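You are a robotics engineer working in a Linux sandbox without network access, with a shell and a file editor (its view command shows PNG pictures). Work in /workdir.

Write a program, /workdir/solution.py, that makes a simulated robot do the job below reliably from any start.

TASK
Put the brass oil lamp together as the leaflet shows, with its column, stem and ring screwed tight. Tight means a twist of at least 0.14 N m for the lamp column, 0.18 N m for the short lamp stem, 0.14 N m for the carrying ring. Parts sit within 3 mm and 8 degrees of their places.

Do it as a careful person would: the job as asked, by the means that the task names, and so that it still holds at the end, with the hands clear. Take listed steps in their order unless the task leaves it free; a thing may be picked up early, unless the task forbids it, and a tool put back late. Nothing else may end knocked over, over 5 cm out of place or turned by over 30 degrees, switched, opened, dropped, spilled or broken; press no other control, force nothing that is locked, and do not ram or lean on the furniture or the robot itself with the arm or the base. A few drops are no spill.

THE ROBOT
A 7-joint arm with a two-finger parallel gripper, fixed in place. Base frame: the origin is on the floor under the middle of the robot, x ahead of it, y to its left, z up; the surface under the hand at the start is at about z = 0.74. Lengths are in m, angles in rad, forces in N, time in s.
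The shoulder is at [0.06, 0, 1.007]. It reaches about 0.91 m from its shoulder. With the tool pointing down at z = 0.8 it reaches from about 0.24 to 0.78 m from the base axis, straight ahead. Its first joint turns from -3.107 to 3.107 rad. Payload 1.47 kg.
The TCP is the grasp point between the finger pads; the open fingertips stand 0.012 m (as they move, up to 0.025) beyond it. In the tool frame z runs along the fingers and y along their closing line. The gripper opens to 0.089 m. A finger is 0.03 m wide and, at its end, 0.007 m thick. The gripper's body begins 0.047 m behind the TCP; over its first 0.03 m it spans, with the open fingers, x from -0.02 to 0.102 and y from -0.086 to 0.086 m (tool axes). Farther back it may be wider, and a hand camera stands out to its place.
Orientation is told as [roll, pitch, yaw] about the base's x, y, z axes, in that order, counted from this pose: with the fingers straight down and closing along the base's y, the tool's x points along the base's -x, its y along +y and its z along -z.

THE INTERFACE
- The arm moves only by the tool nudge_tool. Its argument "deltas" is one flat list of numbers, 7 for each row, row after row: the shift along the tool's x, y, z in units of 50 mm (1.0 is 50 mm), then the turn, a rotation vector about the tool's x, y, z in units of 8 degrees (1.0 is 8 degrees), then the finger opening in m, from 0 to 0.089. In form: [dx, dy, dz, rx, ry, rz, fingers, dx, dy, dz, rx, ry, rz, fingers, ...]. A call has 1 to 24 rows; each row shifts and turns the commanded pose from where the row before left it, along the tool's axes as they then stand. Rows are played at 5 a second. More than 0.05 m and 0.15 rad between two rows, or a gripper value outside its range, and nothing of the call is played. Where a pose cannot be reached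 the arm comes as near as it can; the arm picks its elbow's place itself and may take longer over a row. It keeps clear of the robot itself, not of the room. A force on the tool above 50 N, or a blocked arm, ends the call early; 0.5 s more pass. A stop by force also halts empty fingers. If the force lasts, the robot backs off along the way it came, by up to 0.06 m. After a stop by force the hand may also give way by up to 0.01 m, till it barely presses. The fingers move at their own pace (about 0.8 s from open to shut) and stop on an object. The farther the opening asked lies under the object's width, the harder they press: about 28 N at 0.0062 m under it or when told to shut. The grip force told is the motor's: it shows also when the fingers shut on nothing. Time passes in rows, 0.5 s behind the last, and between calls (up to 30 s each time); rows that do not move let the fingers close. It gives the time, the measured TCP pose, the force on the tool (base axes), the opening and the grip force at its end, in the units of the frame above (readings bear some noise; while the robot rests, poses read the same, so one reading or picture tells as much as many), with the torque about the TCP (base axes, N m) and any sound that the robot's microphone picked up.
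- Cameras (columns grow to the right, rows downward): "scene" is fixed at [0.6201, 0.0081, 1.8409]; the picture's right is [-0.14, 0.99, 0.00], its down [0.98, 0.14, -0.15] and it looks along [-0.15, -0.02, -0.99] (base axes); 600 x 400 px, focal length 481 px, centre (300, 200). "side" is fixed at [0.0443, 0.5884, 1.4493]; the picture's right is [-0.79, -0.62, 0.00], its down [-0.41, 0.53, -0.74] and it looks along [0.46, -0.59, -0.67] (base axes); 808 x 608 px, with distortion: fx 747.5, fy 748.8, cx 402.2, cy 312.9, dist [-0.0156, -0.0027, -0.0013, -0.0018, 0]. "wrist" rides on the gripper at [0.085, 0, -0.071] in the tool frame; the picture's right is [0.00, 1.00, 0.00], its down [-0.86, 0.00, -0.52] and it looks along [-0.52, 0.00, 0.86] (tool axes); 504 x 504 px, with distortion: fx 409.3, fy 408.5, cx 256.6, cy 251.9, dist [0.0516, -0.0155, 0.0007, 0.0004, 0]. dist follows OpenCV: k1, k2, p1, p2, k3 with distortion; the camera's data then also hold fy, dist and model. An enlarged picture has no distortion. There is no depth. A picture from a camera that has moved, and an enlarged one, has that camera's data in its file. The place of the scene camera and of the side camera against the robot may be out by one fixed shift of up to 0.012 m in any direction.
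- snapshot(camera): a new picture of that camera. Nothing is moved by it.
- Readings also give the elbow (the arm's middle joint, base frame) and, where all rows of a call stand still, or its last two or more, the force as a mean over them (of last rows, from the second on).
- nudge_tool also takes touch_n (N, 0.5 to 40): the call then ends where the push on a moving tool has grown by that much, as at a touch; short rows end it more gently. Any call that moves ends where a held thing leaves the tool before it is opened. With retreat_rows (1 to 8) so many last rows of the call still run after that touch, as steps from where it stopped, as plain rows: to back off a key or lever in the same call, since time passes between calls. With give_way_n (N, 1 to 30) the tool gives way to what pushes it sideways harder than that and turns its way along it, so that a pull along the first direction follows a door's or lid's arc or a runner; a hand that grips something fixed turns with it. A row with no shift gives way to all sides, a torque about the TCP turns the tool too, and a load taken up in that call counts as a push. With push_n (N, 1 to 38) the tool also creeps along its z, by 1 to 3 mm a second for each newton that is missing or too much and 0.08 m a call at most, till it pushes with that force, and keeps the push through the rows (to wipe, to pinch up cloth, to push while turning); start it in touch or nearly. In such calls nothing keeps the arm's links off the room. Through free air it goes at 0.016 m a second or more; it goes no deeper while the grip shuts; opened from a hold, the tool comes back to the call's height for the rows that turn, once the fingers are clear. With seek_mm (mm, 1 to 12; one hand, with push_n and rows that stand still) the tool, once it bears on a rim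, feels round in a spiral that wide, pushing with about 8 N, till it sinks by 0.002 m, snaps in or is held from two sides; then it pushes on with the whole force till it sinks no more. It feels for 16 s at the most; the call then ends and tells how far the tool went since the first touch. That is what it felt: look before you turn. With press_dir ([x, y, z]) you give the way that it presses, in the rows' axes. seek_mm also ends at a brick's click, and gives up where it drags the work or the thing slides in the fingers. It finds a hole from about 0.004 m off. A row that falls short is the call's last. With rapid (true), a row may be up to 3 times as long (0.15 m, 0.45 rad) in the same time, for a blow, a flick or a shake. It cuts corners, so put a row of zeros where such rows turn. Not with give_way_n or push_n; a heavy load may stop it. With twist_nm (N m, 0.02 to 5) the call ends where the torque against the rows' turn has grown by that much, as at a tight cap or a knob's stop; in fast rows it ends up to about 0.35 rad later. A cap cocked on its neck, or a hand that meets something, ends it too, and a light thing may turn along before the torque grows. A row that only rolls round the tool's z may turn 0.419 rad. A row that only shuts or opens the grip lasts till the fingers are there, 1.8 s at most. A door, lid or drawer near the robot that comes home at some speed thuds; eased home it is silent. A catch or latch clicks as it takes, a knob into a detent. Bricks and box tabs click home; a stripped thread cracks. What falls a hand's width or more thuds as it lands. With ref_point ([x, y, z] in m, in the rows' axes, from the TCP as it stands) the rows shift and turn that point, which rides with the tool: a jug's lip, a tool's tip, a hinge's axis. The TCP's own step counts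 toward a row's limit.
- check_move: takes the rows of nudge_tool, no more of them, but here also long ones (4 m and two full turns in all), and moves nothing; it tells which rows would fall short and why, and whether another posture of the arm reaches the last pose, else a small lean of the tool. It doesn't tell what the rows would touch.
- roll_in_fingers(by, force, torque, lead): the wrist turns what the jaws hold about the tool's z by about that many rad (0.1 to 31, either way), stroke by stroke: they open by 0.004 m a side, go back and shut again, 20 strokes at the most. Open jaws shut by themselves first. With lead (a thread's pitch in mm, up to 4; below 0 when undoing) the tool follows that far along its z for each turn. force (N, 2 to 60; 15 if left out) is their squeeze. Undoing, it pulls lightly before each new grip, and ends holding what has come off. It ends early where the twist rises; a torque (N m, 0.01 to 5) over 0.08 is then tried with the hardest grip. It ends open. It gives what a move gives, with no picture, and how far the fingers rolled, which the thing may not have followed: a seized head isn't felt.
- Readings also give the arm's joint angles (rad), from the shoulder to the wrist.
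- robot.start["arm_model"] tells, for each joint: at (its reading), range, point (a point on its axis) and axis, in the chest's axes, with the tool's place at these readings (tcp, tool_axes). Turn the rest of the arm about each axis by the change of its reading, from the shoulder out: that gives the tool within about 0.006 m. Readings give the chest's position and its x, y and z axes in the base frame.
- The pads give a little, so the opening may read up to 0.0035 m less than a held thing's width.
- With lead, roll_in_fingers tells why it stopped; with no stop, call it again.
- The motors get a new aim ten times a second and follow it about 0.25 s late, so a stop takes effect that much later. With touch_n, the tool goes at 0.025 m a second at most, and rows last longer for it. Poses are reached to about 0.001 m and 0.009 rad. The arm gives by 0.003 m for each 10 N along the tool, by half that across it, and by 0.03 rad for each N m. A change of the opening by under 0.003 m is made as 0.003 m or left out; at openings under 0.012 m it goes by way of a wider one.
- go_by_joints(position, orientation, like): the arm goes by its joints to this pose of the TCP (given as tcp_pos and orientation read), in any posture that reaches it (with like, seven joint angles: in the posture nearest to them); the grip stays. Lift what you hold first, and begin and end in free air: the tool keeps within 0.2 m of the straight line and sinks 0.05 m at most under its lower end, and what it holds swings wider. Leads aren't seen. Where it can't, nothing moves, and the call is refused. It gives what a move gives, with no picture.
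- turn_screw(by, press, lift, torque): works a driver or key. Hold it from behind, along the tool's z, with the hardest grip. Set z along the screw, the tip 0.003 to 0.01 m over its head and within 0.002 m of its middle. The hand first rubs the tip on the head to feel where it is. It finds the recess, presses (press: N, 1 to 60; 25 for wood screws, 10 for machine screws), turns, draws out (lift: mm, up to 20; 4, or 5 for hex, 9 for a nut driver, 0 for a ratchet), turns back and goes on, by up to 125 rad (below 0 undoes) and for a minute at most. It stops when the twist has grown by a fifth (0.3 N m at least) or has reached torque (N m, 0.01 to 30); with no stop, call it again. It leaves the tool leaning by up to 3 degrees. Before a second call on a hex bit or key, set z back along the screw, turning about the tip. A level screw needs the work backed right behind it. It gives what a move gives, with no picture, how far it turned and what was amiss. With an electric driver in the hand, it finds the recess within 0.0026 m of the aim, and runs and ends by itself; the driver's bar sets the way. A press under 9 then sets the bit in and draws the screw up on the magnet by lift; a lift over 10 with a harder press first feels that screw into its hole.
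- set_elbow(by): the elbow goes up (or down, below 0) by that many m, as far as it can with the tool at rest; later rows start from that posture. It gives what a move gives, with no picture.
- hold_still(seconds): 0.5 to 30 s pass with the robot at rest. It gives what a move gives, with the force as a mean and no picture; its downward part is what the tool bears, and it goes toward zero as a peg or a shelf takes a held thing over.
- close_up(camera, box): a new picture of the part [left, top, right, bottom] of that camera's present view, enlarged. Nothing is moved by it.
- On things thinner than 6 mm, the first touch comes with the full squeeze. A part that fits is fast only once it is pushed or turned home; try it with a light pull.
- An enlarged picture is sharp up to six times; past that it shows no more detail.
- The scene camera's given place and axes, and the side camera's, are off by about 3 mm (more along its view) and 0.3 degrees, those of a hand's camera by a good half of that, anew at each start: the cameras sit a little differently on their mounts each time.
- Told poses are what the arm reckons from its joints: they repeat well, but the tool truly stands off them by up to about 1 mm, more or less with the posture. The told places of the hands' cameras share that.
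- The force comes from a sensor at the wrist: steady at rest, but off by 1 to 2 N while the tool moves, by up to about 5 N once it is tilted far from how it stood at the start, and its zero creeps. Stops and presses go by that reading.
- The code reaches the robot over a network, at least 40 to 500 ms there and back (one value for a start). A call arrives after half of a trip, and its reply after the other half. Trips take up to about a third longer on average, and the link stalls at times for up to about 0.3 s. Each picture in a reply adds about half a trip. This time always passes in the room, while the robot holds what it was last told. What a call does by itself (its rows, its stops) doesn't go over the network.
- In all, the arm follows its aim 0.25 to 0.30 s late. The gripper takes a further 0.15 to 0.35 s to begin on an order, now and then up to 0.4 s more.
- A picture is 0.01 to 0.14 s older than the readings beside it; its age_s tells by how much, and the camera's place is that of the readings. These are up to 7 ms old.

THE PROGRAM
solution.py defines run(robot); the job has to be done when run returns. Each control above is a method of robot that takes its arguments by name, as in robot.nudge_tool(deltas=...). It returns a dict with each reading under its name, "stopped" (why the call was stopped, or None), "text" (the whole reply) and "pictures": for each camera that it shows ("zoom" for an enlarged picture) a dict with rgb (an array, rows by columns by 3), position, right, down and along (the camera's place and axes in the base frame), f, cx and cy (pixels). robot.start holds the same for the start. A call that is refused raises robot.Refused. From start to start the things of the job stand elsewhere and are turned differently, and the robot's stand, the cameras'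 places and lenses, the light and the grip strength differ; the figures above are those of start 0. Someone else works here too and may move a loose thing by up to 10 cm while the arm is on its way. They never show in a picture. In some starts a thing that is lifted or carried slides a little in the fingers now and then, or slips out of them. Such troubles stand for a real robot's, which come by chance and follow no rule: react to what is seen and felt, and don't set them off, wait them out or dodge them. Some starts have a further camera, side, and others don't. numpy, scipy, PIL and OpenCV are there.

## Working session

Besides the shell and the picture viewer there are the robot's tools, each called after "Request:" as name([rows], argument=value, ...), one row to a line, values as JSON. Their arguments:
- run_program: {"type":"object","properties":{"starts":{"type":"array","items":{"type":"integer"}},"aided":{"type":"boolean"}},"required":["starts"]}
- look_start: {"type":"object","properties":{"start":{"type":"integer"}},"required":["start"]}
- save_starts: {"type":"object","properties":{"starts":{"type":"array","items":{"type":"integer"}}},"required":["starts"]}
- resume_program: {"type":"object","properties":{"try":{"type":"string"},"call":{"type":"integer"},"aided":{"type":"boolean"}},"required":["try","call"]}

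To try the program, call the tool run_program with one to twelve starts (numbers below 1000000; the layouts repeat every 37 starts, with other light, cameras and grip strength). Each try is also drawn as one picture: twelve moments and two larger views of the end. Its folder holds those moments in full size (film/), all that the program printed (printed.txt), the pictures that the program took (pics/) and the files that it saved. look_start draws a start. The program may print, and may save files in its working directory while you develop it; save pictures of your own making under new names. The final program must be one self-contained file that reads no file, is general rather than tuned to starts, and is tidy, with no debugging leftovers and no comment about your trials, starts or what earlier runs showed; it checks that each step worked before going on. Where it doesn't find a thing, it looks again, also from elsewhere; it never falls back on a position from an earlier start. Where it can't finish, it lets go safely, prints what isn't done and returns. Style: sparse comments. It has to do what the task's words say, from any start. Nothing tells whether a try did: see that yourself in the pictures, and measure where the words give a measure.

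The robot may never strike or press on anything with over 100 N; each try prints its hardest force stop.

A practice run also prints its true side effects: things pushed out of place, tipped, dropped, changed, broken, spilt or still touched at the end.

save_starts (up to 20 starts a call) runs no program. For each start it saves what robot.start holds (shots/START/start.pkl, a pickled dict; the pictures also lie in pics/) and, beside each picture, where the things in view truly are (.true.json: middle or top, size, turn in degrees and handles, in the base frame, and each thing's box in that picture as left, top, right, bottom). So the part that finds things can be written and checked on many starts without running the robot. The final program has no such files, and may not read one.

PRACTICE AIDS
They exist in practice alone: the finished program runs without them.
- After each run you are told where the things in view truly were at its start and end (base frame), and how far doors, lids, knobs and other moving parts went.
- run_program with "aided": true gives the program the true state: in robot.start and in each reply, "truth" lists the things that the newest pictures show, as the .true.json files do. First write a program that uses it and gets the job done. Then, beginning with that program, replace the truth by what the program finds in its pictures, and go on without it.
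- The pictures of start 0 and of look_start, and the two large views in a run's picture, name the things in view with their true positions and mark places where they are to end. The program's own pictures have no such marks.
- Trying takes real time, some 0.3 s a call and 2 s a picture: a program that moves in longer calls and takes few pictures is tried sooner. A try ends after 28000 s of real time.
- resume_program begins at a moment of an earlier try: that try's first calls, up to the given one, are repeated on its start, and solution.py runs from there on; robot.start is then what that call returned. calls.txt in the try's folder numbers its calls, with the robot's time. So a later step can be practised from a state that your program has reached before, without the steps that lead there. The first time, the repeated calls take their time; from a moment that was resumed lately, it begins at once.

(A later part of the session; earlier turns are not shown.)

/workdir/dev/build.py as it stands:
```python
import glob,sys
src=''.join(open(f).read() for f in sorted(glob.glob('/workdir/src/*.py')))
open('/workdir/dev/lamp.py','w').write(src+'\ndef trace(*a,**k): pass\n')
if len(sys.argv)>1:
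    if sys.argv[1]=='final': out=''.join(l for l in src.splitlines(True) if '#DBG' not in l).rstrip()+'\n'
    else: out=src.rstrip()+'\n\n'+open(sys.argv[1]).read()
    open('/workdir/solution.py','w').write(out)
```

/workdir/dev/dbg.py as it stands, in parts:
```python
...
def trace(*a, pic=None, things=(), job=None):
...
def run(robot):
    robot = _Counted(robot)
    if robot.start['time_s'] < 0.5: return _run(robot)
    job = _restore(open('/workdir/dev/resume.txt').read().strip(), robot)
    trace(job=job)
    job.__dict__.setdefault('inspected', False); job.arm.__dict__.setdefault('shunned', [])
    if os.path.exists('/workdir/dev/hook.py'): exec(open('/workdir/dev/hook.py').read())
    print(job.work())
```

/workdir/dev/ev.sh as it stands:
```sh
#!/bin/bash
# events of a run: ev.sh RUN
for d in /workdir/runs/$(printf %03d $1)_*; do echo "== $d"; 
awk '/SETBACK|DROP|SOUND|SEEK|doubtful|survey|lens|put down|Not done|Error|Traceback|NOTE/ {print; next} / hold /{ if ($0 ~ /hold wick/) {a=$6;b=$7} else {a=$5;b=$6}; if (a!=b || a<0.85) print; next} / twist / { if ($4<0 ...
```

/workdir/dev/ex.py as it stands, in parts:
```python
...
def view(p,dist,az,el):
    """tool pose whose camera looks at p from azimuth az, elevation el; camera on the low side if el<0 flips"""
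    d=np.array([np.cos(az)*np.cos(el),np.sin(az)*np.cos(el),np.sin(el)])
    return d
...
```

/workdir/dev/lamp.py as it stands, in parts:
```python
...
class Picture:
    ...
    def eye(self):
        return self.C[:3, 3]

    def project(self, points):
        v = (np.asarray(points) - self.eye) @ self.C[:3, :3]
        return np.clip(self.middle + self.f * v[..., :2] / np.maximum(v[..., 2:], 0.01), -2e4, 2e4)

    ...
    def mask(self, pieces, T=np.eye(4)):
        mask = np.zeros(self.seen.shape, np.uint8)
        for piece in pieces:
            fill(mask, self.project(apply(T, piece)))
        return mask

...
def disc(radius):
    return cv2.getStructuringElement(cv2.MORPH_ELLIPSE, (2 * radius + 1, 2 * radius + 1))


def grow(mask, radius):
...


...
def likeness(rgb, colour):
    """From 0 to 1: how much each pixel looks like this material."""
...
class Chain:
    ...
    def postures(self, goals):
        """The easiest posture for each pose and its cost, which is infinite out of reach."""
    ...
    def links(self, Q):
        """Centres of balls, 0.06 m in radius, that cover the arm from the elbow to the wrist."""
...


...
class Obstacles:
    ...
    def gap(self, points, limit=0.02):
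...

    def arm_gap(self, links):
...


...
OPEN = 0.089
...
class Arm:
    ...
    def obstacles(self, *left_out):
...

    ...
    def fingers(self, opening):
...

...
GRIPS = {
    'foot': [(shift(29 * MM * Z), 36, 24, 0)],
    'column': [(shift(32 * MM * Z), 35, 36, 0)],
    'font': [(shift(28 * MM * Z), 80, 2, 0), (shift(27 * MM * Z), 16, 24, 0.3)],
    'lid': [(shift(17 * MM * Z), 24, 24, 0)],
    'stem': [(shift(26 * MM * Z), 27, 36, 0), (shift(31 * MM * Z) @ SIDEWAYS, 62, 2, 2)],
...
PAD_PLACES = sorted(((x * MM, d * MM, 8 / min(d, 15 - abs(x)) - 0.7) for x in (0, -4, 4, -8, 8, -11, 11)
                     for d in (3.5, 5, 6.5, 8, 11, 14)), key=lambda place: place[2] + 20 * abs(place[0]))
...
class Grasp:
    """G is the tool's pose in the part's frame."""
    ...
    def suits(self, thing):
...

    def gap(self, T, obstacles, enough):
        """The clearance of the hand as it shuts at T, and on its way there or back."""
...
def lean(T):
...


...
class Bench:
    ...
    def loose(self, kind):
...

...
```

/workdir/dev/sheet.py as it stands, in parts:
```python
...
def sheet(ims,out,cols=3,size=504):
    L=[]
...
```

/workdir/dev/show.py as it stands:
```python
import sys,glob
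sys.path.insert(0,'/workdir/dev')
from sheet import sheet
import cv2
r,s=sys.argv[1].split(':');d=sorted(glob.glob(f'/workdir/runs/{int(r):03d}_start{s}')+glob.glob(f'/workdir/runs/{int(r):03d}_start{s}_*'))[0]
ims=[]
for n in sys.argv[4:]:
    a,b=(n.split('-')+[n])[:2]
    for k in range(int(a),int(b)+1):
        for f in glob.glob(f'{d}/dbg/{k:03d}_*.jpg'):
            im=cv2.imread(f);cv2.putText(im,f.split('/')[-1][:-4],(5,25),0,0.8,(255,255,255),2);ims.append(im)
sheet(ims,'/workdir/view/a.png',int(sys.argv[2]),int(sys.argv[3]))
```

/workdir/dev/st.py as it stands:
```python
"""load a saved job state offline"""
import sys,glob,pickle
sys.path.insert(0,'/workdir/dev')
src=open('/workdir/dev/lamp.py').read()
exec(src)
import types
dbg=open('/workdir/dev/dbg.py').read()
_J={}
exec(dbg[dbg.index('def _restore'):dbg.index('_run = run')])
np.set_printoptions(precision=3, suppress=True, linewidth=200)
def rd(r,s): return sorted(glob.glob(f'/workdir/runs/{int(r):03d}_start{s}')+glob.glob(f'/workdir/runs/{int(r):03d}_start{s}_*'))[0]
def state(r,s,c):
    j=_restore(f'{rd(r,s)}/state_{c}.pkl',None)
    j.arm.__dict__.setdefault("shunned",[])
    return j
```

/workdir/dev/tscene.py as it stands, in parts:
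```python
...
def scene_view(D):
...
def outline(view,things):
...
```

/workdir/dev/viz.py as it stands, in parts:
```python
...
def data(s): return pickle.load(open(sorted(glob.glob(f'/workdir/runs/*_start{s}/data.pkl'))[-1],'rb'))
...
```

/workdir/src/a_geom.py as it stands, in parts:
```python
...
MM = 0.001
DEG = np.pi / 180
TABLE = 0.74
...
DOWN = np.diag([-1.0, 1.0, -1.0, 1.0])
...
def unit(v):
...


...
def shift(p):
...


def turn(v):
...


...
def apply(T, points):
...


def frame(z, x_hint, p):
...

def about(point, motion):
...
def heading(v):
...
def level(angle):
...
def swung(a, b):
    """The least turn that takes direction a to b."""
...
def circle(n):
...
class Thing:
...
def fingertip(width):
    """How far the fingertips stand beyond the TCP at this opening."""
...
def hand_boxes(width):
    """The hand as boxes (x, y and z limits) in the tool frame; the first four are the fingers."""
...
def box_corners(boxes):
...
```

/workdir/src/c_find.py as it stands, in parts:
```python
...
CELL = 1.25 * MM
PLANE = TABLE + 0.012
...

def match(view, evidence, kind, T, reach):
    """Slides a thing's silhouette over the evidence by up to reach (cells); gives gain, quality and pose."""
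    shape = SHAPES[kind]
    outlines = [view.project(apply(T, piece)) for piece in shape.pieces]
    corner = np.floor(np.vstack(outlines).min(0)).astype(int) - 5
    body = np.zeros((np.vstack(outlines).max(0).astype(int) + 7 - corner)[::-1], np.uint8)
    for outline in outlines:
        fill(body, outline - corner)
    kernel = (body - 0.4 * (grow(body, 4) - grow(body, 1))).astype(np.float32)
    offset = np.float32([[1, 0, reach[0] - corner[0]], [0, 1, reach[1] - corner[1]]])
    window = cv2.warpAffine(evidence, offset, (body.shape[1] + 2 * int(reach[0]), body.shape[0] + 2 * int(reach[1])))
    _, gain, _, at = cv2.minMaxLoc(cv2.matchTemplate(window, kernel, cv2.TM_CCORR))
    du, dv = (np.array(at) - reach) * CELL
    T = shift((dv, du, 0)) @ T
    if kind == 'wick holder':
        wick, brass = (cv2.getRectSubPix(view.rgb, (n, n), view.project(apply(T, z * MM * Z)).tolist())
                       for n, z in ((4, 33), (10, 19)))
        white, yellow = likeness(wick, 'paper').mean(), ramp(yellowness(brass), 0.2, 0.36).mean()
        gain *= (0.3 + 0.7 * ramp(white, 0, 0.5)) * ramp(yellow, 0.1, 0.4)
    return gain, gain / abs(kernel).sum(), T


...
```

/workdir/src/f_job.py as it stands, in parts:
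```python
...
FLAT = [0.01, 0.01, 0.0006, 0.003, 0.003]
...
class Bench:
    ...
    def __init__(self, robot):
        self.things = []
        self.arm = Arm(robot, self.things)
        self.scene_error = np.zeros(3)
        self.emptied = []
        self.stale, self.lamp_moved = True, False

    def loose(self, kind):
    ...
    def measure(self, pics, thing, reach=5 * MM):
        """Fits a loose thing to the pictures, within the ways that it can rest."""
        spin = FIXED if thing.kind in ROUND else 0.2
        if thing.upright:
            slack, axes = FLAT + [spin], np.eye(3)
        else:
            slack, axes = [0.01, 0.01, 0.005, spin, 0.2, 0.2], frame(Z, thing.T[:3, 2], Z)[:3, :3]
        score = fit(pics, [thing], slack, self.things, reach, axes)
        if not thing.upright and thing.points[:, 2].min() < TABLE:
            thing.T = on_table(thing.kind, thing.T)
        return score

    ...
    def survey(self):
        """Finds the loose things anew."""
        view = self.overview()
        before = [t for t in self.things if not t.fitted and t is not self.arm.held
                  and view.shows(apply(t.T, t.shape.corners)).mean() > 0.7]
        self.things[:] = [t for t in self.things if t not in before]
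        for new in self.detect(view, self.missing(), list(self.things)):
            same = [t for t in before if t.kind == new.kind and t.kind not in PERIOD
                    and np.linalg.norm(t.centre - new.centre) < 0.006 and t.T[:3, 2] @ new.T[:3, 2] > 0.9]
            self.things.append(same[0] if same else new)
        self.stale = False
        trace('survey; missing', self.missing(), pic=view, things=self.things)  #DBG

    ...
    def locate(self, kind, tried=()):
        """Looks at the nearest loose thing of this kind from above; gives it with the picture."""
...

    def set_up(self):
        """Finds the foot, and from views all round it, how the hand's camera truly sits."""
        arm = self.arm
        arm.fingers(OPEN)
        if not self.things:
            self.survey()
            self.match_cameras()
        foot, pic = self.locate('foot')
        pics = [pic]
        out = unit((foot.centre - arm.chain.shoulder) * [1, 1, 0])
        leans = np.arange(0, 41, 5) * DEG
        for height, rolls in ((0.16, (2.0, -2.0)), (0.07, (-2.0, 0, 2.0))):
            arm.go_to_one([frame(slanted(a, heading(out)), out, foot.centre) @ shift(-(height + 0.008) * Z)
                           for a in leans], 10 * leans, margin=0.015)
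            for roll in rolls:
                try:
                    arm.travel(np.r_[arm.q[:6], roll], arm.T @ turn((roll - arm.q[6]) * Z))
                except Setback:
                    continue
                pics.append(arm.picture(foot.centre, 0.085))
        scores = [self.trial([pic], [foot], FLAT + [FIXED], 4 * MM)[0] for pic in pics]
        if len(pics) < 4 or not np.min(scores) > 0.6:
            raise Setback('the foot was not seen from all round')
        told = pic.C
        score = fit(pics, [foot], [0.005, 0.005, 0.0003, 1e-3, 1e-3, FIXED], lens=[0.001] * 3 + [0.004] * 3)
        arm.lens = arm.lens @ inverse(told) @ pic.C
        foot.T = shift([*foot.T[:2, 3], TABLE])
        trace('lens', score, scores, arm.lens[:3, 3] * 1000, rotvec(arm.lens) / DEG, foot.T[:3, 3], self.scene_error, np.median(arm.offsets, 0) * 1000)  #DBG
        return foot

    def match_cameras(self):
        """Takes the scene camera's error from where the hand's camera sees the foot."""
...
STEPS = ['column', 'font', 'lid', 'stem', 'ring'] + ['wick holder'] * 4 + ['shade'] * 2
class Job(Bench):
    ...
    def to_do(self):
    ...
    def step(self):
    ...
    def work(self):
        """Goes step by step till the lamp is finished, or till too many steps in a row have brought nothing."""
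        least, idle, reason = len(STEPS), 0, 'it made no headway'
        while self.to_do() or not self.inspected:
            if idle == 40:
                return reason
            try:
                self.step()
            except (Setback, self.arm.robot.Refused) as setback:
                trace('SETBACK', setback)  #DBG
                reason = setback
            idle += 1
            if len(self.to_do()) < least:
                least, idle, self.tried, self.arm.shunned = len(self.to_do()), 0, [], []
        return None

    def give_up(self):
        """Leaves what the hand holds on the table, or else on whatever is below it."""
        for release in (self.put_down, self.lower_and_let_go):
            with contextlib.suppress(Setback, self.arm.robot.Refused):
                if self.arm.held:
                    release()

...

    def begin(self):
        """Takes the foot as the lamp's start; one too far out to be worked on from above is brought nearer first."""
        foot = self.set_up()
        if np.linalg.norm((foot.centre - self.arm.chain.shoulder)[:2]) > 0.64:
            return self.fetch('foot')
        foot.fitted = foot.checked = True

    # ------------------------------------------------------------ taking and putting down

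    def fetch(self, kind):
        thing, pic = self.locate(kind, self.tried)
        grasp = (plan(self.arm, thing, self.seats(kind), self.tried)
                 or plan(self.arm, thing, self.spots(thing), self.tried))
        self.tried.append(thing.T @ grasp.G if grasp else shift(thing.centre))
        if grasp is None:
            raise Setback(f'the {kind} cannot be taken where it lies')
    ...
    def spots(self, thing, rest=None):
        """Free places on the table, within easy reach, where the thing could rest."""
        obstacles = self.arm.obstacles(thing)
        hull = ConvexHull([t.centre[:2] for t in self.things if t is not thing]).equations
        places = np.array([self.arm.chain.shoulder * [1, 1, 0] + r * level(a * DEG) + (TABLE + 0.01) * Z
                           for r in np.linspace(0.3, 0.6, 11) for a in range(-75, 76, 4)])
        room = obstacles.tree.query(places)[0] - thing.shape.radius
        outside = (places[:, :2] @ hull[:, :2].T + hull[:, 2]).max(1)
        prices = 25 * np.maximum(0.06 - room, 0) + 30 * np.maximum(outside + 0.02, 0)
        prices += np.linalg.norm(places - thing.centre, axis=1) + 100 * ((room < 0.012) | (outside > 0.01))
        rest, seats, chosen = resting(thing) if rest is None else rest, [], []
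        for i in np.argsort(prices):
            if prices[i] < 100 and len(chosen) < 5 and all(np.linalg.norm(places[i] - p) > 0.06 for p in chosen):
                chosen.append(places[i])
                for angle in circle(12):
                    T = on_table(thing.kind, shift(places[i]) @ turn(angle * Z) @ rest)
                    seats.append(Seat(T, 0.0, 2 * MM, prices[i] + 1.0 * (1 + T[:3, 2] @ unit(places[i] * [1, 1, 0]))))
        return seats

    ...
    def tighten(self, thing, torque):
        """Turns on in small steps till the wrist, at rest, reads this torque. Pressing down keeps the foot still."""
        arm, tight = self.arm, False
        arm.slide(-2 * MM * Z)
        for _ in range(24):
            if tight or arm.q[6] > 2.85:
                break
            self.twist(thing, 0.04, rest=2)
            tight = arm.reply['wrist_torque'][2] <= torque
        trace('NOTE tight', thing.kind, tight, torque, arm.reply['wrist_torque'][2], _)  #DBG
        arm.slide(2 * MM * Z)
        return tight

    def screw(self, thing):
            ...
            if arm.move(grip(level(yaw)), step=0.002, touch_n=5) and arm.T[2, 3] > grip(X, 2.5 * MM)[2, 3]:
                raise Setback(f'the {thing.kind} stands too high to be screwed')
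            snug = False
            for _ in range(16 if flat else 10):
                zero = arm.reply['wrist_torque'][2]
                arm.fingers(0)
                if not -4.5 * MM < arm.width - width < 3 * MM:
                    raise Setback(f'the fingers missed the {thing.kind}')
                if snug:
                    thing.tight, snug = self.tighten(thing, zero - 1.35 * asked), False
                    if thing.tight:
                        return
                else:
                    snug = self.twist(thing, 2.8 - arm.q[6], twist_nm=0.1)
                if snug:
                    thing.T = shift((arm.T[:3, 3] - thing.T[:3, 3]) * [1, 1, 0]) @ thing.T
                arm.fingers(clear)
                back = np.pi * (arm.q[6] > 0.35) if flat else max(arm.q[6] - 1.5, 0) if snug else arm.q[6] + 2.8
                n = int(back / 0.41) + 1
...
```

```bash
cd /workdir && python3 - <<'E'
s=open('src/c_find.py').read()
s=s.replace('''def match(view, evidence, kind, T, reach):''','''def table_margins(view, things, places):
    """How far these places lie inside the part of the table that is seen to be bare, or to bear these things."""
    top = (likeness(view.rgb, 'table') > 0.5) & (view.seen > 0)
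    for thing in things:
        top |= (grow(view.mask(thing.shape.pieces, thing.T), 8) > 0) & (thing.kind != 'leaflet')
    top = cv2.morphologyEx(np.pad(top, 12).astype(np.uint8), cv2.MORPH_CLOSE, disc(5))
    inside = cv2.distanceTransform(top, cv2.DIST_L2, 3) * CELL
    return cv2.remap(inside, (view.project(places[None]) + 12).astype(np.float32), None, cv2.INTER_NEAREST)[0]


def match(view, evidence, kind, T, reach):''')
open('src/c_find.py','w').write(s)

s=open('src/f_job.py').read()
s=s.replace('''        self.emptied = []
        self.stale, self.lamp_moved = True, False
''','''        self.places = np.array([self.arm.chain.shoulder * [1, 1, 0] + r * level(a * DEG) + PLANE * Z
                                for r in np.linspace(0.3, 0.6, 16) for a in range(-75, 76, 3)])
        self.margins = np.zeros(len(self.places))
        self.emptied = []
        self.stale, self.lamp_moved, self.calibrated = True, False, False
''')
s=s.replace('''        self.stale = False
        trace('survey''','''        self.margins = np.maximum(self.margins, table_margins(view, self.things, self.places))
        self.stale = False
        trace('survey''')
old=s[s.index("        obstacles = self.arm.obstacles(thing)\n        hull"):s.index("        rest, seats, chosen = ")]
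new='''        places, margins = self.places, self.margins - thing.shape.radius
        room = self.arm.obstacles(thing).tree.query(places)[0] - thing.shape.radius
        prices = 25 * np.maximum(0.06 - room, 0) + 30 * np.maximum(0.06 - margins, 0)
        prices += np.linalg.norm(places - thing.centre, axis=1) + 100 * (np.minimum(room, margins) < 0.012)
'''
s=s.replace(old,new)
s=s.replace('''        if thing.upright:
            slack, axes = FLAT + [spin], np.eye(3)
''','''        if thing.upright:
            thing.T = about(thing.centre, swung(thing.T[:3, 2], Z)) @ thing.T if not thing.aloft else thing.T
            slack, axes = FLAT + [spin], np.eye(3)
''')
old=s[s.index("    def set_up(self):"):s.index("        out = unit((foot.centre")]
new='''    def calibrate(self, foot, pic):
        """Measures the foot, and how the hand's camera truly sits, from views all round it."""
        arm, pics = self.arm, [pic]
'''
s=s.replace(old,new)
s=s.replace('''        foot.T = shift([*foot.T[:2, 3], TABLE])
        trace('lens\'''','''        self.calibrated = True
        trace('lens\'''').replace("np.median(arm.offsets, 0) * 1000)  #DBG\n        return foot\n","np.median(arm.offsets, 0) * 1000)  #DBG\n")
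old=s[s.index("    def begin(self):"):s.index("    # ------------------------------------------------------------ taking and putting down")]
new='''    def begin(self):
        """Takes the foot as the lamp's start; one too far out to be worked on from above is brought nearer first."""
        self.arm.fingers(OPEN)
        if not self.things:
            self.survey()
            self.match_cameras()
        foot, pic = self.locate('foot')
        if not self.calibrated:
            self.calibrate(foot, pic)
        if np.linalg.norm((foot.centre - self.arm.chain.shoulder)[:2]) > 0.64:
            self.fetch('foot')
        else:
            foot.T, foot.fitted, foot.checked = shift([*foot.T[:2, 3], TABLE]), True, True

'''
s=s.replace(old,new)
s=s.replace("self.tighten(thing, zero - 1.35 * asked)","self.tighten(thing, zero + 1.35 * asked)").replace("arm.reply['wrist_torque'][2] <= torque","arm.reply['wrist_torque'][2] >= torque")
s=s.replace('''                if snug:
                    thing.T = shift((arm.T[:3, 3] - thing.T[:3, 3]) * [1, 1, 0]) @ thing.T
''','')
old=s[s.index("        least, idle, reason = "):s.index("    def give_up(self):")]
new='''        least, reason, idle, since = len(STEPS), 'it made no headway', 0, 0.0
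        while self.to_do() or not self.inspected:
            if idle > 60 or self.arm.reply['time_s'] > since + 900:
                return reason
            try:
                self.step()
            except (Setback, self.arm.robot.Refused) as setback:
                trace('SETBACK', setback)  #DBG
                reason = setback
            idle += 1
            if len(self.to_do()) < least:
                least, idle, since = len(self.to_do()), 0, self.arm.reply['time_s']
                self.tried, self.arm.shunned = [], []
        return None

'''
s=s.replace(old,new)
open('src/f_job.py','w').write(s)
s=open('dev/dbg.py').read()
s=s.replace("    print(job.work())","    _t0 = job.arm.reply['time_s']\n    print(job.work())")
open('dev/dbg.py','w').write(s)
E
sed -i "s/least, reason, idle, since = len(STEPS), 'it made no headway', 0, 0.0/least, reason, idle, since = len(STEPS), 'it made no headway', 0, self.arm.reply['time_s']/" src/f_job.py
python3 dev/build.py dev/dbg.py; cd dev; cat > t4.py <<'E'
from tscene import *
ims=[]
for s in (0,1,3,4,9,13,14,18):
    try: D=data(s)
    except Exception: continue
    v=scene_view(D);F=[Thing(k,T) for k,T in pickle.load(open(f'found{s}.pkl','rb'))] if glob.glob(f'found{s}.pkl') else []
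    P=np.array([(0.06,0,0)+r*level(a*DEG)+PLANE*Z for r in np.linspace(0.3,0.6,16) for a in range(-75,76,3)])
    m=table_margins(v,F,P);im=outline(v,F)
    for u,x in zip(v.project(P),m): cv2.circle(im,tuple(u.astype(int)),3,(0,0,255) if x<0.03 else (0,255,255) if x<0.09 else (0,255,0),-1)
    ims.append(im)
sheet(ims,'/workdir/view/a.png',4,480)
E
python3 t4.py
```

```text
(no output)
```

View /workdir/view/a.png

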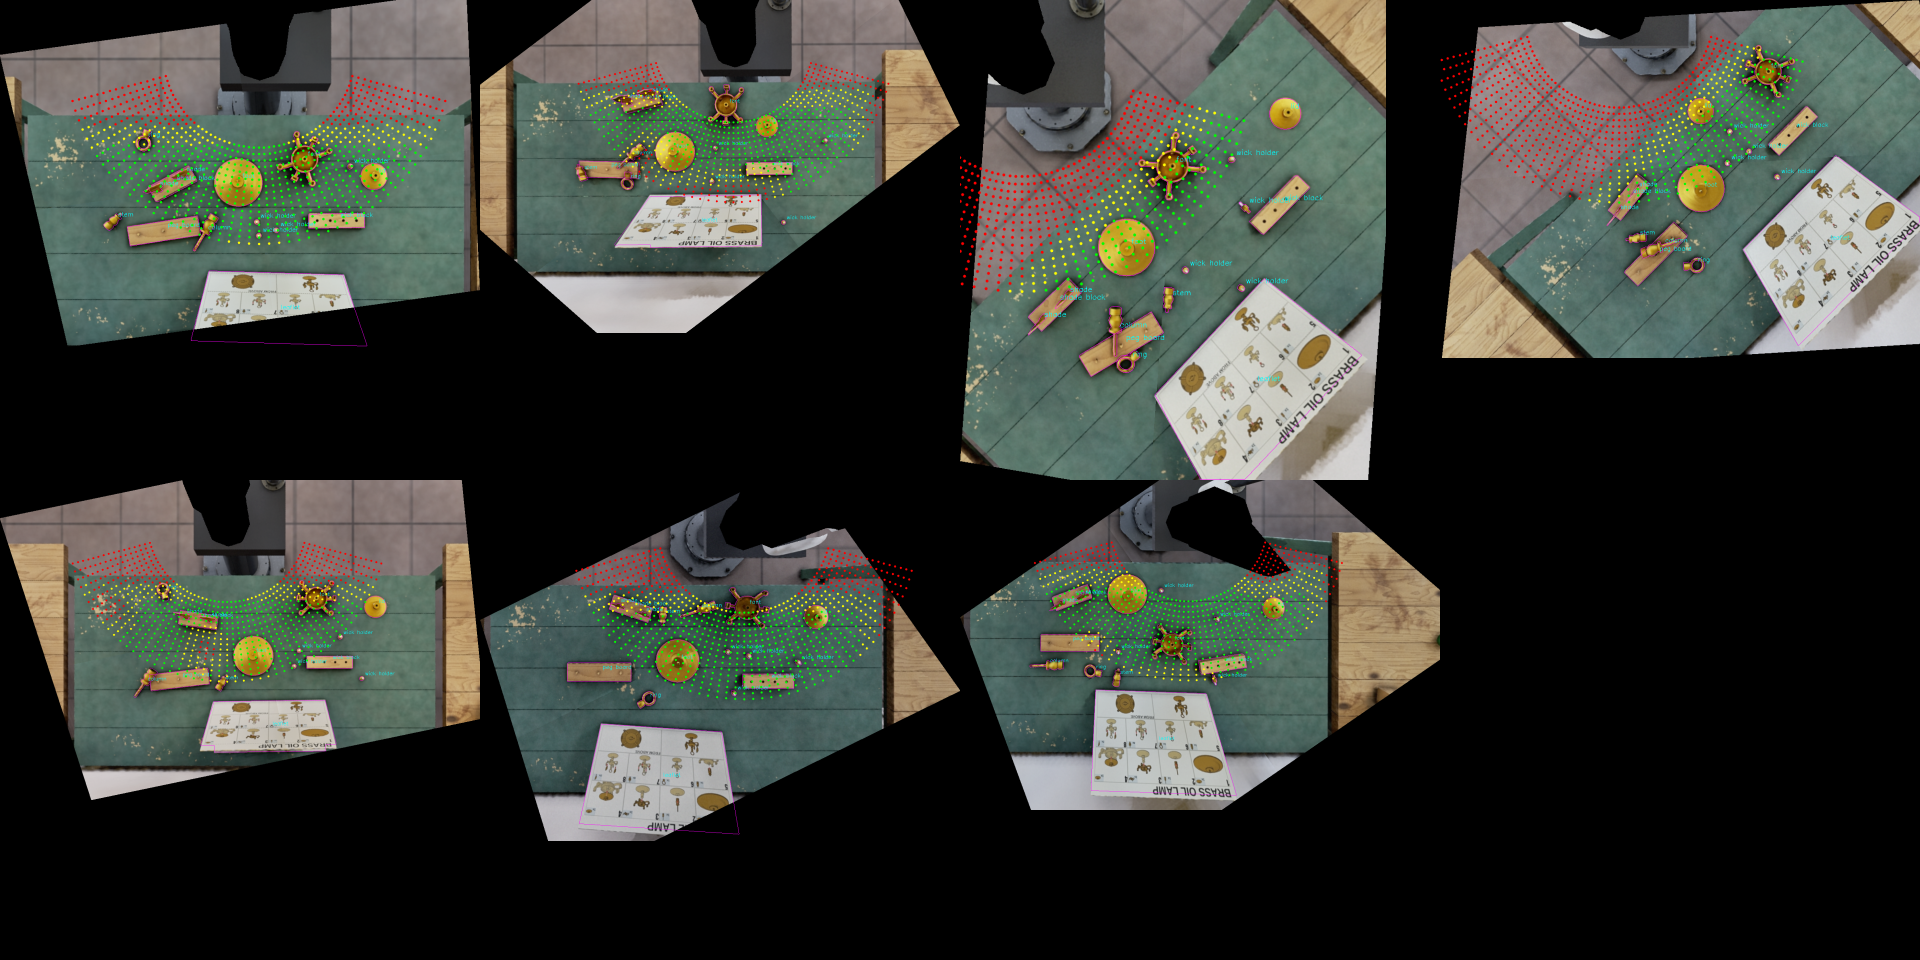

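```bash
cd /workdir/dev; cat > t5.py <<'E'
from st import *
j=state(25,5,38);a=j.arm
for z in (0.997,1.012,1.025,1.042):
    R=np.arange(0.6,0.72,0.005);u=level(0.58)
    Q,c=a.chain.postures([frame(-Z,level(0.98),a.chain.shoulder*[1,1,0]+r*u+z*Z) for r in R])
    print(z,R[np.isfinite(c)].max(),Q[np.isfinite(c)][-1])
E
python3 t5.py
```

```text
0.997 0.675 [ 0.58   0.884 -0.     0.646  0.     1.612 -0.4  ]
1.012 0.665 [ 0.58   0.814  0.     0.723 -0.     1.604 -0.4  ]
1.025 0.66 [ 0.58   0.799  0.     0.711 -0.     1.631 -0.4  ]
1.042 0.655 [ 0.58   0.805  0.     0.65  -0.     1.686 -0.4  ]
```

```bash
cd /workdir && python3 - <<'E'
s=open('src/f_job.py').read()
s=s.replace("for r in np.linspace(0.3, 0.6, 16) for a in range(-75, 76, 3)])","for r in np.linspace(0.3, 0.63, 23) for a in range(-76, 77, 2)])")
s=s.replace("[:2]) > 0.64:","[:2]) > 0.645:")
s=s.replace('''        prices = 25 * np.maximum(0.06 - room, 0) + 30 * np.maximum(0.06 - margins, 0)
''','''        out = np.linalg.norm((places - self.arm.chain.shoulder)[:, :2], axis=1)
        prices = 25 * np.maximum(0.06 - room, 0) + 30 * np.maximum(0.06 - margins, 0) + 6 * np.maximum(out - 0.53, 0)
''')
open('src/f_job.py','w').write(s)
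E
python3 dev/build.py dev/dbg.py
```

```text
(no output)
```

Request:
run_program(starts=[5,4,18])

```text
start 5: the program ran to its end; ended at 796 s after 512 calls; force stops 0; side effects: none; picture: runs/026_start5/film.png
truly, at the start (base frame, m): lamp foot middle [0.636, 0.379, 0.762], turned -94.0 degrees; four-beaked oil font middle [0.374, 0.436, 0.758], turned -20.0 degrees; wick holder middle [0.586, 0.522, 0.758], turned 116.0 degrees; wick holder middle [0.415, 0.278, 0.758], turned -28.0 degrees; wick holder middle [0.262, 0.493, 0.758], turned -6.0 degrees; wick holder middle [0.531, 0.293, 0.758], turned 125.0 degrees; font lid middle [0.195, 0.611, 0.75], turned 130.0 degrees; lamp shade middle [0.686, 0.117, 0.793], turned -50.0 degrees; lamp shade middle [0.744, 0.048, 0.793], turned -50.0 degrees; lamp column middle [0.627, 0.164, 0.756], turned -95.0 degrees; short lamp stem middle [0.813, -0.02, 0.754], turned -175.0 degrees; carrying ring middle [0.594, 0.086, 0.748], turned 91.0 degrees; shade block middle [0.715, 0.083, 0.751], turned -50.0 degrees
truly, at the end (base frame, m): lamp foot middle [0.543, 0.405, 0.762], turned -96.0 degrees; four-beaked oil font middle [0.542, 0.405, 0.85], turned -59.0 degrees; wick holder middle [0.561, 0.48, 0.875], turned 79.0 degrees; wick holder middle [0.467, 0.424, 0.875], turned -27.0 degrees; wick holder middle [0.523, 0.33, 0.875], turned -66.0 degrees; wick holder middle [0.618, 0.386, 0.875], turned 86.0 degrees; font lid middle [0.543, 0.405, 0.876], turned 73.0 degrees; lamp shade middle [0.576, 0.349, 0.9], turned 30.0 degrees; lamp shade middle [0.508, 0.462, 0.9], turned 32.0 degrees; lamp column middle [0.543, 0.405, 0.835], turned -79.0 degrees; short lamp stem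 middle [0.543, 0.405, 0.917], turned -103.0 degrees; carrying ring middle [0.543, 0.405, 0.969], turned 49.0 degrees; wick block middle [0.467, 0.58, 0.749], turned -45.0 degrees; leaflet middle [0.822, 0.567, 0.873], turned -41.0 degrees
1 SETBACK no free pose in reach 
 795.0 c511 -- 
 795.0 c511 SETBACK no free pose in reach 
 795.0 c511 -- 
 795.0 c511 SETBACK no free pose in reach 
 795.0 c511 -- 
 795.0 c511 SETBACK no free pose in reach 
 795.0 c511 -- 
 795.0 c511 SETBACK no free pose in reach 
 795.0 c511 -- 
 795.0 c511 SETBACK no free pose in reach 
 795.0 c511 -- 
 795.0 c511 SETBACK no free pose in reach 
 795.0 c511 -- 
 795.0 c511 SETBACK no free pose in reach 
 795.0 c511 -- 
 795.0 c511 SETBACK no free pose in reach 
 795.0 c511 -- 
 795.0 c511 SETBACK no free pose in reach 
 795.0 c511 -- 
 795.0 c511 SETBACK no free pose in reach 
 795.0 c511 -- 
 795.0 c511 SETBACK no free pose in reach 
 795.0 c511 -- 
 795.0 c511 SETBACK no free pose in reach 
 795.0 c511 -- 
 795.0 c511 SETBACK no free pose in reach 
 795.0 c511 -- 
 795.0 c511 SETBACK no free pose in reach 
 795.0 c511 -- 
 795.0 c511 SETBACK no free pose in reach 
 795.0 c511 -- 
 795.0 c511 SETBACK no free pose in reach 
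 795.0 c511 -- 
 795.0 c511 SETBACK no free pose in reach 
 795.0 c511 -- 
 795.0 c511 SETBACK no free pose in reach 
 795.0 c511 -- 
 795.0 c511 SETBACK no free pose in reach 
 795.0 c511 -- 
 795.0 c511 SETBACK no free pose in reach 
 795.0 c511 -- 
 795.0 c511 SETBACK no free pose in reach 
 795.0 c511 -- 
 795.0 c511 SETBACK no free pose in reach 
 795.0 c511 -- 
 795.0 c511 SETBACK no free pose in reach 
 795.0 c511 -- 
 795.0 c511 SETBACK no free pose in reach 
 795.0 c511 -- 
 795.0 c511 SETBACK no free pose in reach 
 795.0 c511 -- 
 795.0 c511 SETBACK no free pose in reach 
 795.0 c511 -- 
 795.0 c511 SETBACK no free pose in reach 
 795.0 c511 -- 
 795.0 c511 SETBACK no free pose in reach 
 795.0 c511 -- 
 795.0 c511 SETBACK no free pose in reach 
 795.0 c511 -- 
 795.0 c511 SETBACK no free pose in reach 
 795.0 c511 -- 
 795.0 c511 SETBACK no free pose in reach 
 795.0 c511 -- 
 795.0 c511 SETBACK no free pose in reach 
 795.0 c511 -- 
 795.0 c511 SETBACK no free pose in reach 
 795.0 c511 -- 
 795.0 c511 SETBACK no free pose in reach 
 795.0 c511 -- 
 795.0 c511 SETBACK no free pose in reach 
 795.0 c511 -- 
 795.0 c511 SETBACK no free pose in reach 
 795.0 c511 -- 
 795.0 c511 SETBACK no free pose in reach 
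 795.0 c511 -- 
 795.0 c511 SETBACK no free pose in reach 
 795.0 c511 -- 
 795.0 c511 SETBACK no free pose in reach 
 795.0 c511 -- 
 795.0 c511 SETBACK no free pose in reach 
 795.0 c511 -- 
 795.0 c511 SETBACK no free pose in reach 
Not done: the last look; no free pose in reach.

start 4: the program ran to its end; ended at 521 s after 396 calls; force stops 0; side effects: none; picture: runs/026_start4/film.png
truly, at the start (base frame, m): lamp foot middle [0.614, 0.256, 0.762], turned -32.0 degrees; four-beaked oil font middle [0.246, 0.464, 0.758], turned -112.0 degrees; wick holder middle [0.433, 0.346, 0.758], turned -28.0 degrees; wick holder middle [0.531, 0.339, 0.758], turned -17.0 degrees; wick holder middle [0.574, 0.493, 0.758], turned -119.0 degrees; wick holder middle [0.494, 0.406, 0.758], turned 36.0 degrees; font lid middle [0.37, 0.256, 0.75], turned 68.0 degrees; lamp shade middle [0.604, 0.059, 0.793], turned -40.0 degrees; lamp shade middle [0.673, 0.002, 0.793], turned -40.0 degrees; lamp column middle [0.787, 0.135, 0.767], turned 29.0 degrees; short lamp stem middle [0.769, 0.052, 0.754], turned 12.0 degrees; carrying ring middle [0.857, 0.235, 0.748], turned -177.0 degrees
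truly, at the end (base frame, m): lamp foot middle [0.613, 0.255, 0.762], turned -32.0 degrees; four-beaked oil font middle [0.614, 0.255, 0.85], turned 107.0 degrees; wick holder middle [0.433, 0.346, 0.758], turned -28.0 degrees; wick holder middle [0.531, 0.339, 0.758], turned -17.0 degrees; wick holder middle [0.574, 0.493, 0.758], turned -119.0 degrees; wick holder middle [0.494, 0.406, 0.758], turned 36.0 degrees; font lid middle [0.613, 0.255, 0.876], turned 38.0 degrees; lamp shade middle [0.604, 0.059, 0.793], turned -40.0 degrees; lamp shade middle [0.673, 0.002, 0.793], turned -40.0 degrees; lamp column middle [0.613, 0.255, 0.835], turned -180.0 degrees; short lamp stem middle [0.613, 0.255, 0.917], turned 76.0 degrees; carrying ring middle [0.857, 0.235, 0.748], turned -177.0 degrees; peg board middle [0.82, 0.113, 0.751], turned -45.0 degrees; shade block middle [0.639, 0.03, 0.751], turned -40.0 degrees; leaflet middle [0.727, 0.604, 0.873], turned -45.0 degrees
 the ring cannot be taken where it lies 
 493.5 c360 -- 
 495.7 c363 locate ring 0.9439 [0.858 0.234 0.749] 97.37 #80
 495.7 c363 plan ring inf 0 
 495.7 c363 plan ring inf 0 
 495.7 c363 SETBACK the ring cannot be taken where it lies 
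 495.7 c363 -- 
 497.9 c366 locate ring 0.9381 [0.857 0.234 0.749] 97.38 #81
 497.9 c366 plan ring inf 0 
 497.9 c366 plan ring inf 0 
 497.9 c366 SETBACK the ring cannot be taken where it lies 
 497.9 c366 -- 
 500.1 c369 locate ring 0.9431 [0.857 0.234 0.749] 97.38 #82
 500.1 c369 plan ring inf 0 
 500.1 c369 plan ring inf 0 
 500.1 c369 SETBACK the ring cannot be taken where it lies 
 500.1 c369 -- 
 502.3 c372 locate ring 0.9463 [0.857 0.234 0.749] 97.36 #83
 502.3 c372 plan ring inf 0 
 502.3 c372 plan ring inf 0 
 502.3 c372 SETBACK the ring cannot be taken where it lies 
 502.3 c372 -- 
 504.5 c375 locate ring 0.9396 [0.858 0.234 0.749] 97.38 #84
 504.5 c375 plan ring inf 0 
 504.5 c375 plan ring inf 0 
 504.5 c375 SETBACK the ring cannot be taken where it lies 
 504.5 c375 -- 
 506.7 c378 locate ring 0.9461 [0.857 0.234 0.749] 97.34 #85
 506.7 c378 plan ring inf 0 
 506.7 c378 plan ring inf 0 
 506.7 c378 SETBACK the ring cannot be taken where it lies 
 506.7 c378 -- 
 508.9 c381 locate ring 0.9431 [0.858 0.234 0.749] 97.36 #86
 508.9 c381 plan ring inf 0 
 508.9 c381 plan ring inf 0 
 508.9 c381 SETBACK the ring cannot be taken where it lies 
 508.9 c381 -- 
 511.0 c384 locate ring 0.9496 [0.858 0.234 0.749] 97.36 #87
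 511.0 c384 plan ring inf 0 
 511.0 c384 plan ring inf 0 
 511.0 c384 SETBACK the ring cannot be taken where it lies 
 511.0 c384 -- 
 513.2 c387 locate ring 0.95 [0.857 0.234 0.749] 97.34 #88
 513.2 c387 plan ring inf 0 
 513.2 c387 plan ring inf 0 
 513.2 c387 SETBACK the ring cannot be taken where it lies 
 513.2 c387 -- 
 515.5 c390 locate ring 0.945 [0.857 0.234 0.749] 97.37 #89
 515.5 c390 plan ring inf 0 
 515.5 c390 plan ring inf 0 
 515.5 c390 SETBACK the ring cannot be taken where it lies 
 515.5 c390 -- 
 517.6 c393 locate ring 0.9438 [0.857 0.234 0.749] 97.37 #90
 517.6 c393 plan ring inf 0 
 517.6 c393 plan ring inf 0 
 517.6 c393 SETBACK the ring cannot be taken where it lies 
 517.6 c393 -- 
 519.9 c396 locate ring 0.9326 [0.857 0.234 0.749] 97.37 #91
 519.9 c396 plan ring inf 0 
 519.9 c396 plan ring inf 0 
 519.9 c396 SETBACK the ring cannot be taken where it lies 
Not done: ring, wick holder, wick holder, wick holder, wick holder, shade, shade; the ring cannot be taken where it lies.

start 18: the program ran to its end; ended at 702 s after 499 calls; force stops 0; side effects: none; picture: runs/026_start18/film.png
truly, at the start (base frame, m): lamp foot middle [0.534, 0.162, 0.762], turned -11.0 degrees; four-beaked oil font middle [0.292, 0.359, 0.758], turned 140.0 degrees; wick holder middle [0.471, 0.351, 0.758], turned 106.0 degrees; wick holder middle [0.367, 0.44, 0.758], turned 0.0 degrees; wick holder middle [0.458, 0.6, 0.758], turned 42.0 degrees; wick holder middle [0.591, 0.406, 0.758], turned 68.0 degrees; font lid middle [0.192, 0.539, 0.75], turned 104.0 degrees; lamp shade middle [0.635, 0.022, 0.793], turned -20.0 degrees; lamp shade middle [0.72, -0.009, 0.793], turned -20.0 degrees; lamp column middle [0.854, 0.084, 0.769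], turned -42.0 degrees; short lamp stem middle [0.786, -0.059, 0.754], turned 26.0 degrees; carrying ring middle [0.627, -0.103, 0.748], turned -124.0 degrees
truly, at the end (base frame, m): lamp foot middle [0.535, 0.162, 0.762], turned -11.0 degrees; four-beaked oil font middle [0.535, 0.162, 0.85], turned 93.0 degrees; wick holder middle [0.477, 0.214, 0.875], turned 119.0 degrees; wick holder middle [0.587, 0.219, 0.875], turned -27.0 degrees; wick holder middle [0.483, 0.104, 0.875], turned -5.0 degrees; wick holder middle [0.593, 0.109, 0.875], turned 83.0 degrees; font lid middle [0.535, 0.163, 0.876], turned 40.0 degrees; lamp shade middle [0.532, 0.228, 0.9], turned 3.0 degrees; lamp shade middle [0.538, 0.095, 0.9], turned 3.0 degrees; lamp column middle [0.535, 0.162, 0.835], turned 0.0 degrees; short lamp stem middle [0.535, 0.162, 0.917], turned 47.0 degrees; carrying ring middle [0.535, 0.162, 0.969], turned -168.0 degrees; shade block middle [0.677, 0.007, 0.751], turned -20.0 degrees; peg board middle [0.836, 0.081, 0.751], turned -58.0 degrees
175 -0.318  0.229] #75
 653.6 c458 -- 
 656.6 c461 locate shade 0.9871 [ 0.721 -0.007  0.794] 0.08972 #76
 656.6 c461 plan shade 1.712 4 
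 660.9 c464 pick shade 0.9841 [-0.299 -0.636  1.211] lean 0.4811 [-0.008  0.008] 0.002 [-0.009  0.775 -0.005  1.129 -0.002  1.237  0.337] #77
 666.1 c467 shut 0.0019 18.4 [ 0.3  0.4 -0.3] [0.234 0.157 0.247] 
 667.9 c469 hold shade 0.9794 0.9794 [-0.185 -0.029  0.189] [ 0.073 -0.002  0.02 ] 0.0019 #78
 667.9 c469 -- 
 671.5 c473 hold shade 0.9614 0.9614 [-0.227 -0.162  0.111] [ 0.138 -0.139 -0.076] 0.0019 #79
 674.0 c476 hold shade 0.9655 0.9655 [-0.087 -0.006  0.156] [-0.016  0.028  0.032] 0.0019 #80
 674.0 c476 target 0.8241 [ 0.306 -1.146  0.467] [-0.078 -0.302  0.178] [ 0.096  0.075  0.106  1.92  -0.007  1.141  0.161] #81
 679.9 c479 sink False 4.33 [-1.1  1.4 -0.9] [-0.09  0.24  0.  ] 
 681.8 c480 stopped: stopped in row 6: the force on the tool changed by as much as was asked; the commanded pos [-0.5  1.3 -0.5] [-0.09  0.1   0.  ] 
 681.8 c480 sink True 0.5134 [-0.5  1.3 -0.5] [-0.09  0.1   0.  ] 
 685.1 c482 -- 
 687.0 c485 track 0.8781 [-0.653 -0.963  0.   ] 
 687.0 c485 font turned 0.822 0.2831 0 
 687.0 c485 sits shade 0.9676 [ 0.072  0.142 -0.122] [ 0.035 -0.024 -0.217] #82
 687.0 c485 -- 
 690.2 c488 track 0.827 [-0.169 -1.038  0.   ] 
 690.2 c488 font turned 0.8392 -0.1406 0 
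 690.2 c488 sits shade 0.902 [ 0.012 -0.042  0.253] [0.119 0.002 0.591] #83
 690.2 c488 sits shade 0.9888 [0.376 0.84  0.776] [-0.22  -0.215  0.392] #84
 690.2 c488 sits ring nan [0. 0. 0.] [0. 0. 0.] #85
 690.2 c488 sits wick holder 0.9813 [-0.196  0.074  0.471] [0.057 0.176 0.   ] #86
 690.2 c488 sits wick holder nan [0. 0. 0.] [ 0. -0.  0.] #87
 690.2 c488 sits wick holder 0.9469 [-0.16  -0.345  0.06 ] [ 0.089  0.112 -0.   ] #88
 690.2 c488 sits wick holder 0.9763 [-0.007  0.016 -0.356] [0.039 0.136 0.   ] #89
 693.5 c491 track 0.8208 [-0.229 -1.08   0.   ] 
 693.5 c491 font turned 0.8457 -0.01889 0 
 693.5 c491 sits ring nan [0. 0. 0.] [0. 0. 0.] #90
 693.5 c491 sits wick holder nan [ 0. -0.  0.] [-0. -0. -0.] #91
 693.5 c491 NOTE inspect ['ring', 'wick holder'] 
 693.5 c491 -- 
 696.0 c494 track 0.878 [-0.208 -1.512 -0.   ] 
 696.0 c494 font turned 0.9033 0.09305 0 
 696.0 c494 sits ring 0.941 [-0.006  0.321  0.566] [-0.032 -0.069 -0.069] #92
 696.0 c494 -- 
 701.9 c499 track 0.9281 [-0.294 -0.633  0.   ] 
 701.9 c499 font turned 0.8645 0.02221 0 
 701.9 c499 sits wick holder 0.989 [ 0.04  -0.342  0.019] [-0.013 -0.115  0.   ] #93
```

```bash
cd /workdir; dev/ev.sh 26 | grep -v "twist\|cannot be taken\|no free pose"; python3 dev/show.py 26:4 2 700 1 91; cd dev; cat > t6.py <<'E'
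from st import *
j=state(26,4,393);a=j.arm
t=j.loose('ring')[0];print(t.T, t.centre)
print([(x.kind,x.T[:3,3],heading(x.T[:3,0])/DEG) for x in j.things if x.kind=='peg board'])
ob=a.obstacles(t)
for gi,(middle,width,spins,price) in enumerate(GRIPS['ring']):
    for spin,pitch in itertools.product(circle(spins),circle(36)):
        G=middle@turn(spin*Z)@turn(pitch*Y)@DOWN;T=t.T@G
        if lean(T)<63*DEG and abs(T[2,1])<0.45:
            Q,c=a.chain.postures([T@shift(-0.02*Z)])
            if not np.isfinite(c[0]): continue
            res=[]
            for x,depth,p in PAD_PLACES:
                sh=G@shift((-x,0,depth-fingertip(width*MM)))
                low=apply(t.T@sh,box_corners(hand_boxes(width*MM)[:2]))[...,2].min()-TABLE
                if low<1*MM: continue
                g=Grasp(sh,width*MM,width*MM+0.008)
                res.append((round(g.gap(t.T@sh,ob,-1)*1000,1),g.suits(t),round(x*1000),round(depth*1000,1)))
            print(gi,round(spin/DEG),round(pitch/DEG),'lean',round(lean(T)/DEG),'ty',round(T[2,1],2),'q4',Q[0,3].round(2),'armgap',round(ob.arm_gap(a.chain.links(Q[0])),3),len(res),max(res) if res else None,max([r for r in res if r[1]],default=None))
E
python3 t6.py
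```

```text
== /workdir/runs/026_start18
 11.4 c17 survey; missing [] #1
 45.8 c34 lens 0.9735 [0.966 0.978 0.99 0.985 0.98 0.949] [-1.205 -0.59 -1.55] [-0.003 0.246 -0.01] [0.535 0.164 0.741] [0.004 -0.01 0.] [-0.782 0.964 0.87] 
 60.2 c45 hold column 0.5081 0.9677 [4.358 -0.136 -3.964] [0.206 -13.172 -0.159] 0.0336 #5
 140.5 c90 NOTE tight column True 0.189 0.2 5 
 218.3 c145 SEEK 30.93 0.3307 [-1.09 2.066 0.331] stopped in row 2: it sank and bears again, or is held from two sides; the commanded pose is now the measured one 
 263.3 c176 SEEK 8.067 -0.3697 [-0.389 1.032 -0.37] stopped in row 2: it sank and bears again, or is held from two sides; the commanded pose is now the measured one 
 327.2 c211 NOTE tight stem True 0.243 0.27 5 
 454.9 c293 NOTE tight ring True 0.199 0.21 9 
 548.9 c372 put down wick holder [0.474 0.324 0.758] 
 693.5 c491 NOTE inspect ['ring', 'wick holder'] 
== /workdir/runs/026_start4
 15.6 c17 survey; missing [] #1
 55.7 c35 lens 0.9704 [0.963 0.965 0.99 0.985 0.979 0.935] [-1.328 0.432 1.964] [0.319 0.108 -0.484] [0.615 0.256 0.741] [0.003 0.003 -0.] [0.066 -0.904 0.493] 
 166.0 c88 NOTE tight column True 0.189 0.2 2 
 262.8 c146 SEEK 18.6 -0.4978 [-0.549 -0.271 -0.498] stopped in row 2: it sank and bears again, or is held from two sides; the commanded pose is now the measured one 
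 301.8 c173 SEEK 8.568 0.1766 [0.328 0.683 0.177] stopped in row 2: it sank and bears again, or is held from two sides; the commanded pose is now the measured one 
 376.0 c206 NOTE tight stem True 0.243 0.27 3 
== /workdir/runs/026_start5
 13.2 c17 survey; missing [] #1
 49.5 c35 lens 0.9513 [0.934 0.939 0.972 0.974 0.966 0.922] [1.791 -0.29 0.6] [0.066 0.046 0.19] [0.637 0.379 0.741] [0.005 0.003 -0.] [-1.347 0.015 0.77] 
 70.5 c49 put down foot [0.542 0.406 0.762] 
 99.5 c68 NOTE refused [0.052 0.414 0.283 2.201 -0.672 0.211 -2.19] [0.27 -0.042 0.118 2.274 -0.621 -0.341 -2.505] 2 
 108.2 c76 hold column 0.4772 0.9473 [1.553 -1.236 1.372] [-0.589 -2.206 -2.219] 0.034 #10
 178.8 c114 NOTE tight column True 0.189 0.2 2 
 241.4 c146 SEEK 52.66 -0.3447 [0.583 -0.27 -0.345] None 
 281.4 c174 SEEK 19.67 -0.6291 [0.972 -0.13 -0.629] stopped in row 2: it sank and bears again, or is held from two sides; the commanded pose is now the measured one 
 391.8 c238 NOTE tight stem True 0.233 0.29 7 
 442.1 c270 SEEK 7.815 -1.042 [-0.274 -0.451 -1.042] stopped in row 2: it sank and bears again, or is held from two sides; the commanded pose is now the measured one 
 531.6 c316 NOTE tight ring True 0.179 0.19 6 
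 676.3 c425 put down wick holder [0.383 0.414 0.758] 
[[-0.997 -0.055 -0.052  0.859]
 [-0.059  0.125  0.99   0.202]
 [-0.048  0.991 -0.128  0.753]
 [ 0.     0.     0.     1.   ]] [0.857 0.234 0.749]
[('peg board', array([0.82 , 0.112, 0.736]), np.float64(135.3440650272887))]
1 0 120 lean 63 ty -0.13 q4 1.02 armgap -0.016 0 None None
1 0 130 lean 53 ty -0.13 q4 1.01 armgap -0.011 0 None None
1 0 140 lean 43 ty -0.13 q4 0.94 armgap -0.004 0 None None
1 0 150 lean 33 ty -0.13 q4 0.72 armgap -0.016 0 None None
1 120 230 lean 45 ty 0.11 q4 0.71 armgap 0.043 0 None None
1 120 240 lean 55 ty 0.11 q4 0.79 armgap 0.027 0 None None
1 150 210 lean 30 ty 0.13 q4 0.75 armgap 0.018 0 None None
1 150 220 lean 39 ty 0.13 q4 1.05 armgap -0.017 0 None None
1 150 230 lean 49 ty 0.13 q4 1.02 armgap -0.027 0 None None
1 150 240 lean 59 ty 0.13 q4 0.97 armgap -0.01 0 None None
1 180 210 lean 33 ty 0.13 q4 0.72 armgap -0.016 0 None None
1 180 220 lean 43 ty 0.13 q4 0.94 armgap -0.004 0 None None
1 180 230 lean 53 ty 0.13 q4 1.01 armgap -0.011 0 None None
1 180 240 lean 63 ty 0.13 q4 1.02 armgap -0.016 0 None None
1 300 120 lean 55 ty -0.11 q4 0.79 armgap 0.027 0 None None
1 300 130 lean 45 ty -0.11 q4 0.71 armgap 0.043 0 None None
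1 330 120 lean 59 ty -0.13 q4 0.97 armgap -0.01 0 None None
1 330 130 lean 49 ty -0.13 q4 1.02 armgap -0.027 0 None None
1 330 140 lean 39 ty -0.13 q4 1.05 armgap -0.017 0 None None
1 330 150 lean 30 ty -0.13 q4 0.72 armgap 0.004 0 None None
2 0 120 lean 63 ty -0.13 q4 1.04 armgap -0.013 0 None None
2 0 130 lean 53 ty -0.13 q4 1.02 armgap -0.007 0 None None
2 0 140 lean 43 ty -0.13 q4 0.97 armgap -0.002 0 None None
2 0 150 lean 33 ty -0.13 q4 0.77 armgap -0.01 0 None None
2 180 210 lean 33 ty 0.13 q4 0.77 armgap -0.01 0 None None
2 180 220 lean 43 ty 0.13 q4 0.97 armgap -0.002 0 None None
2 180 230 lean 53 ty 0.13 q4 1.02 armgap -0.007 0 None None
2 180 240 lean 63 ty 0.13 q4 1.04 armgap -0.013 0 None None
```

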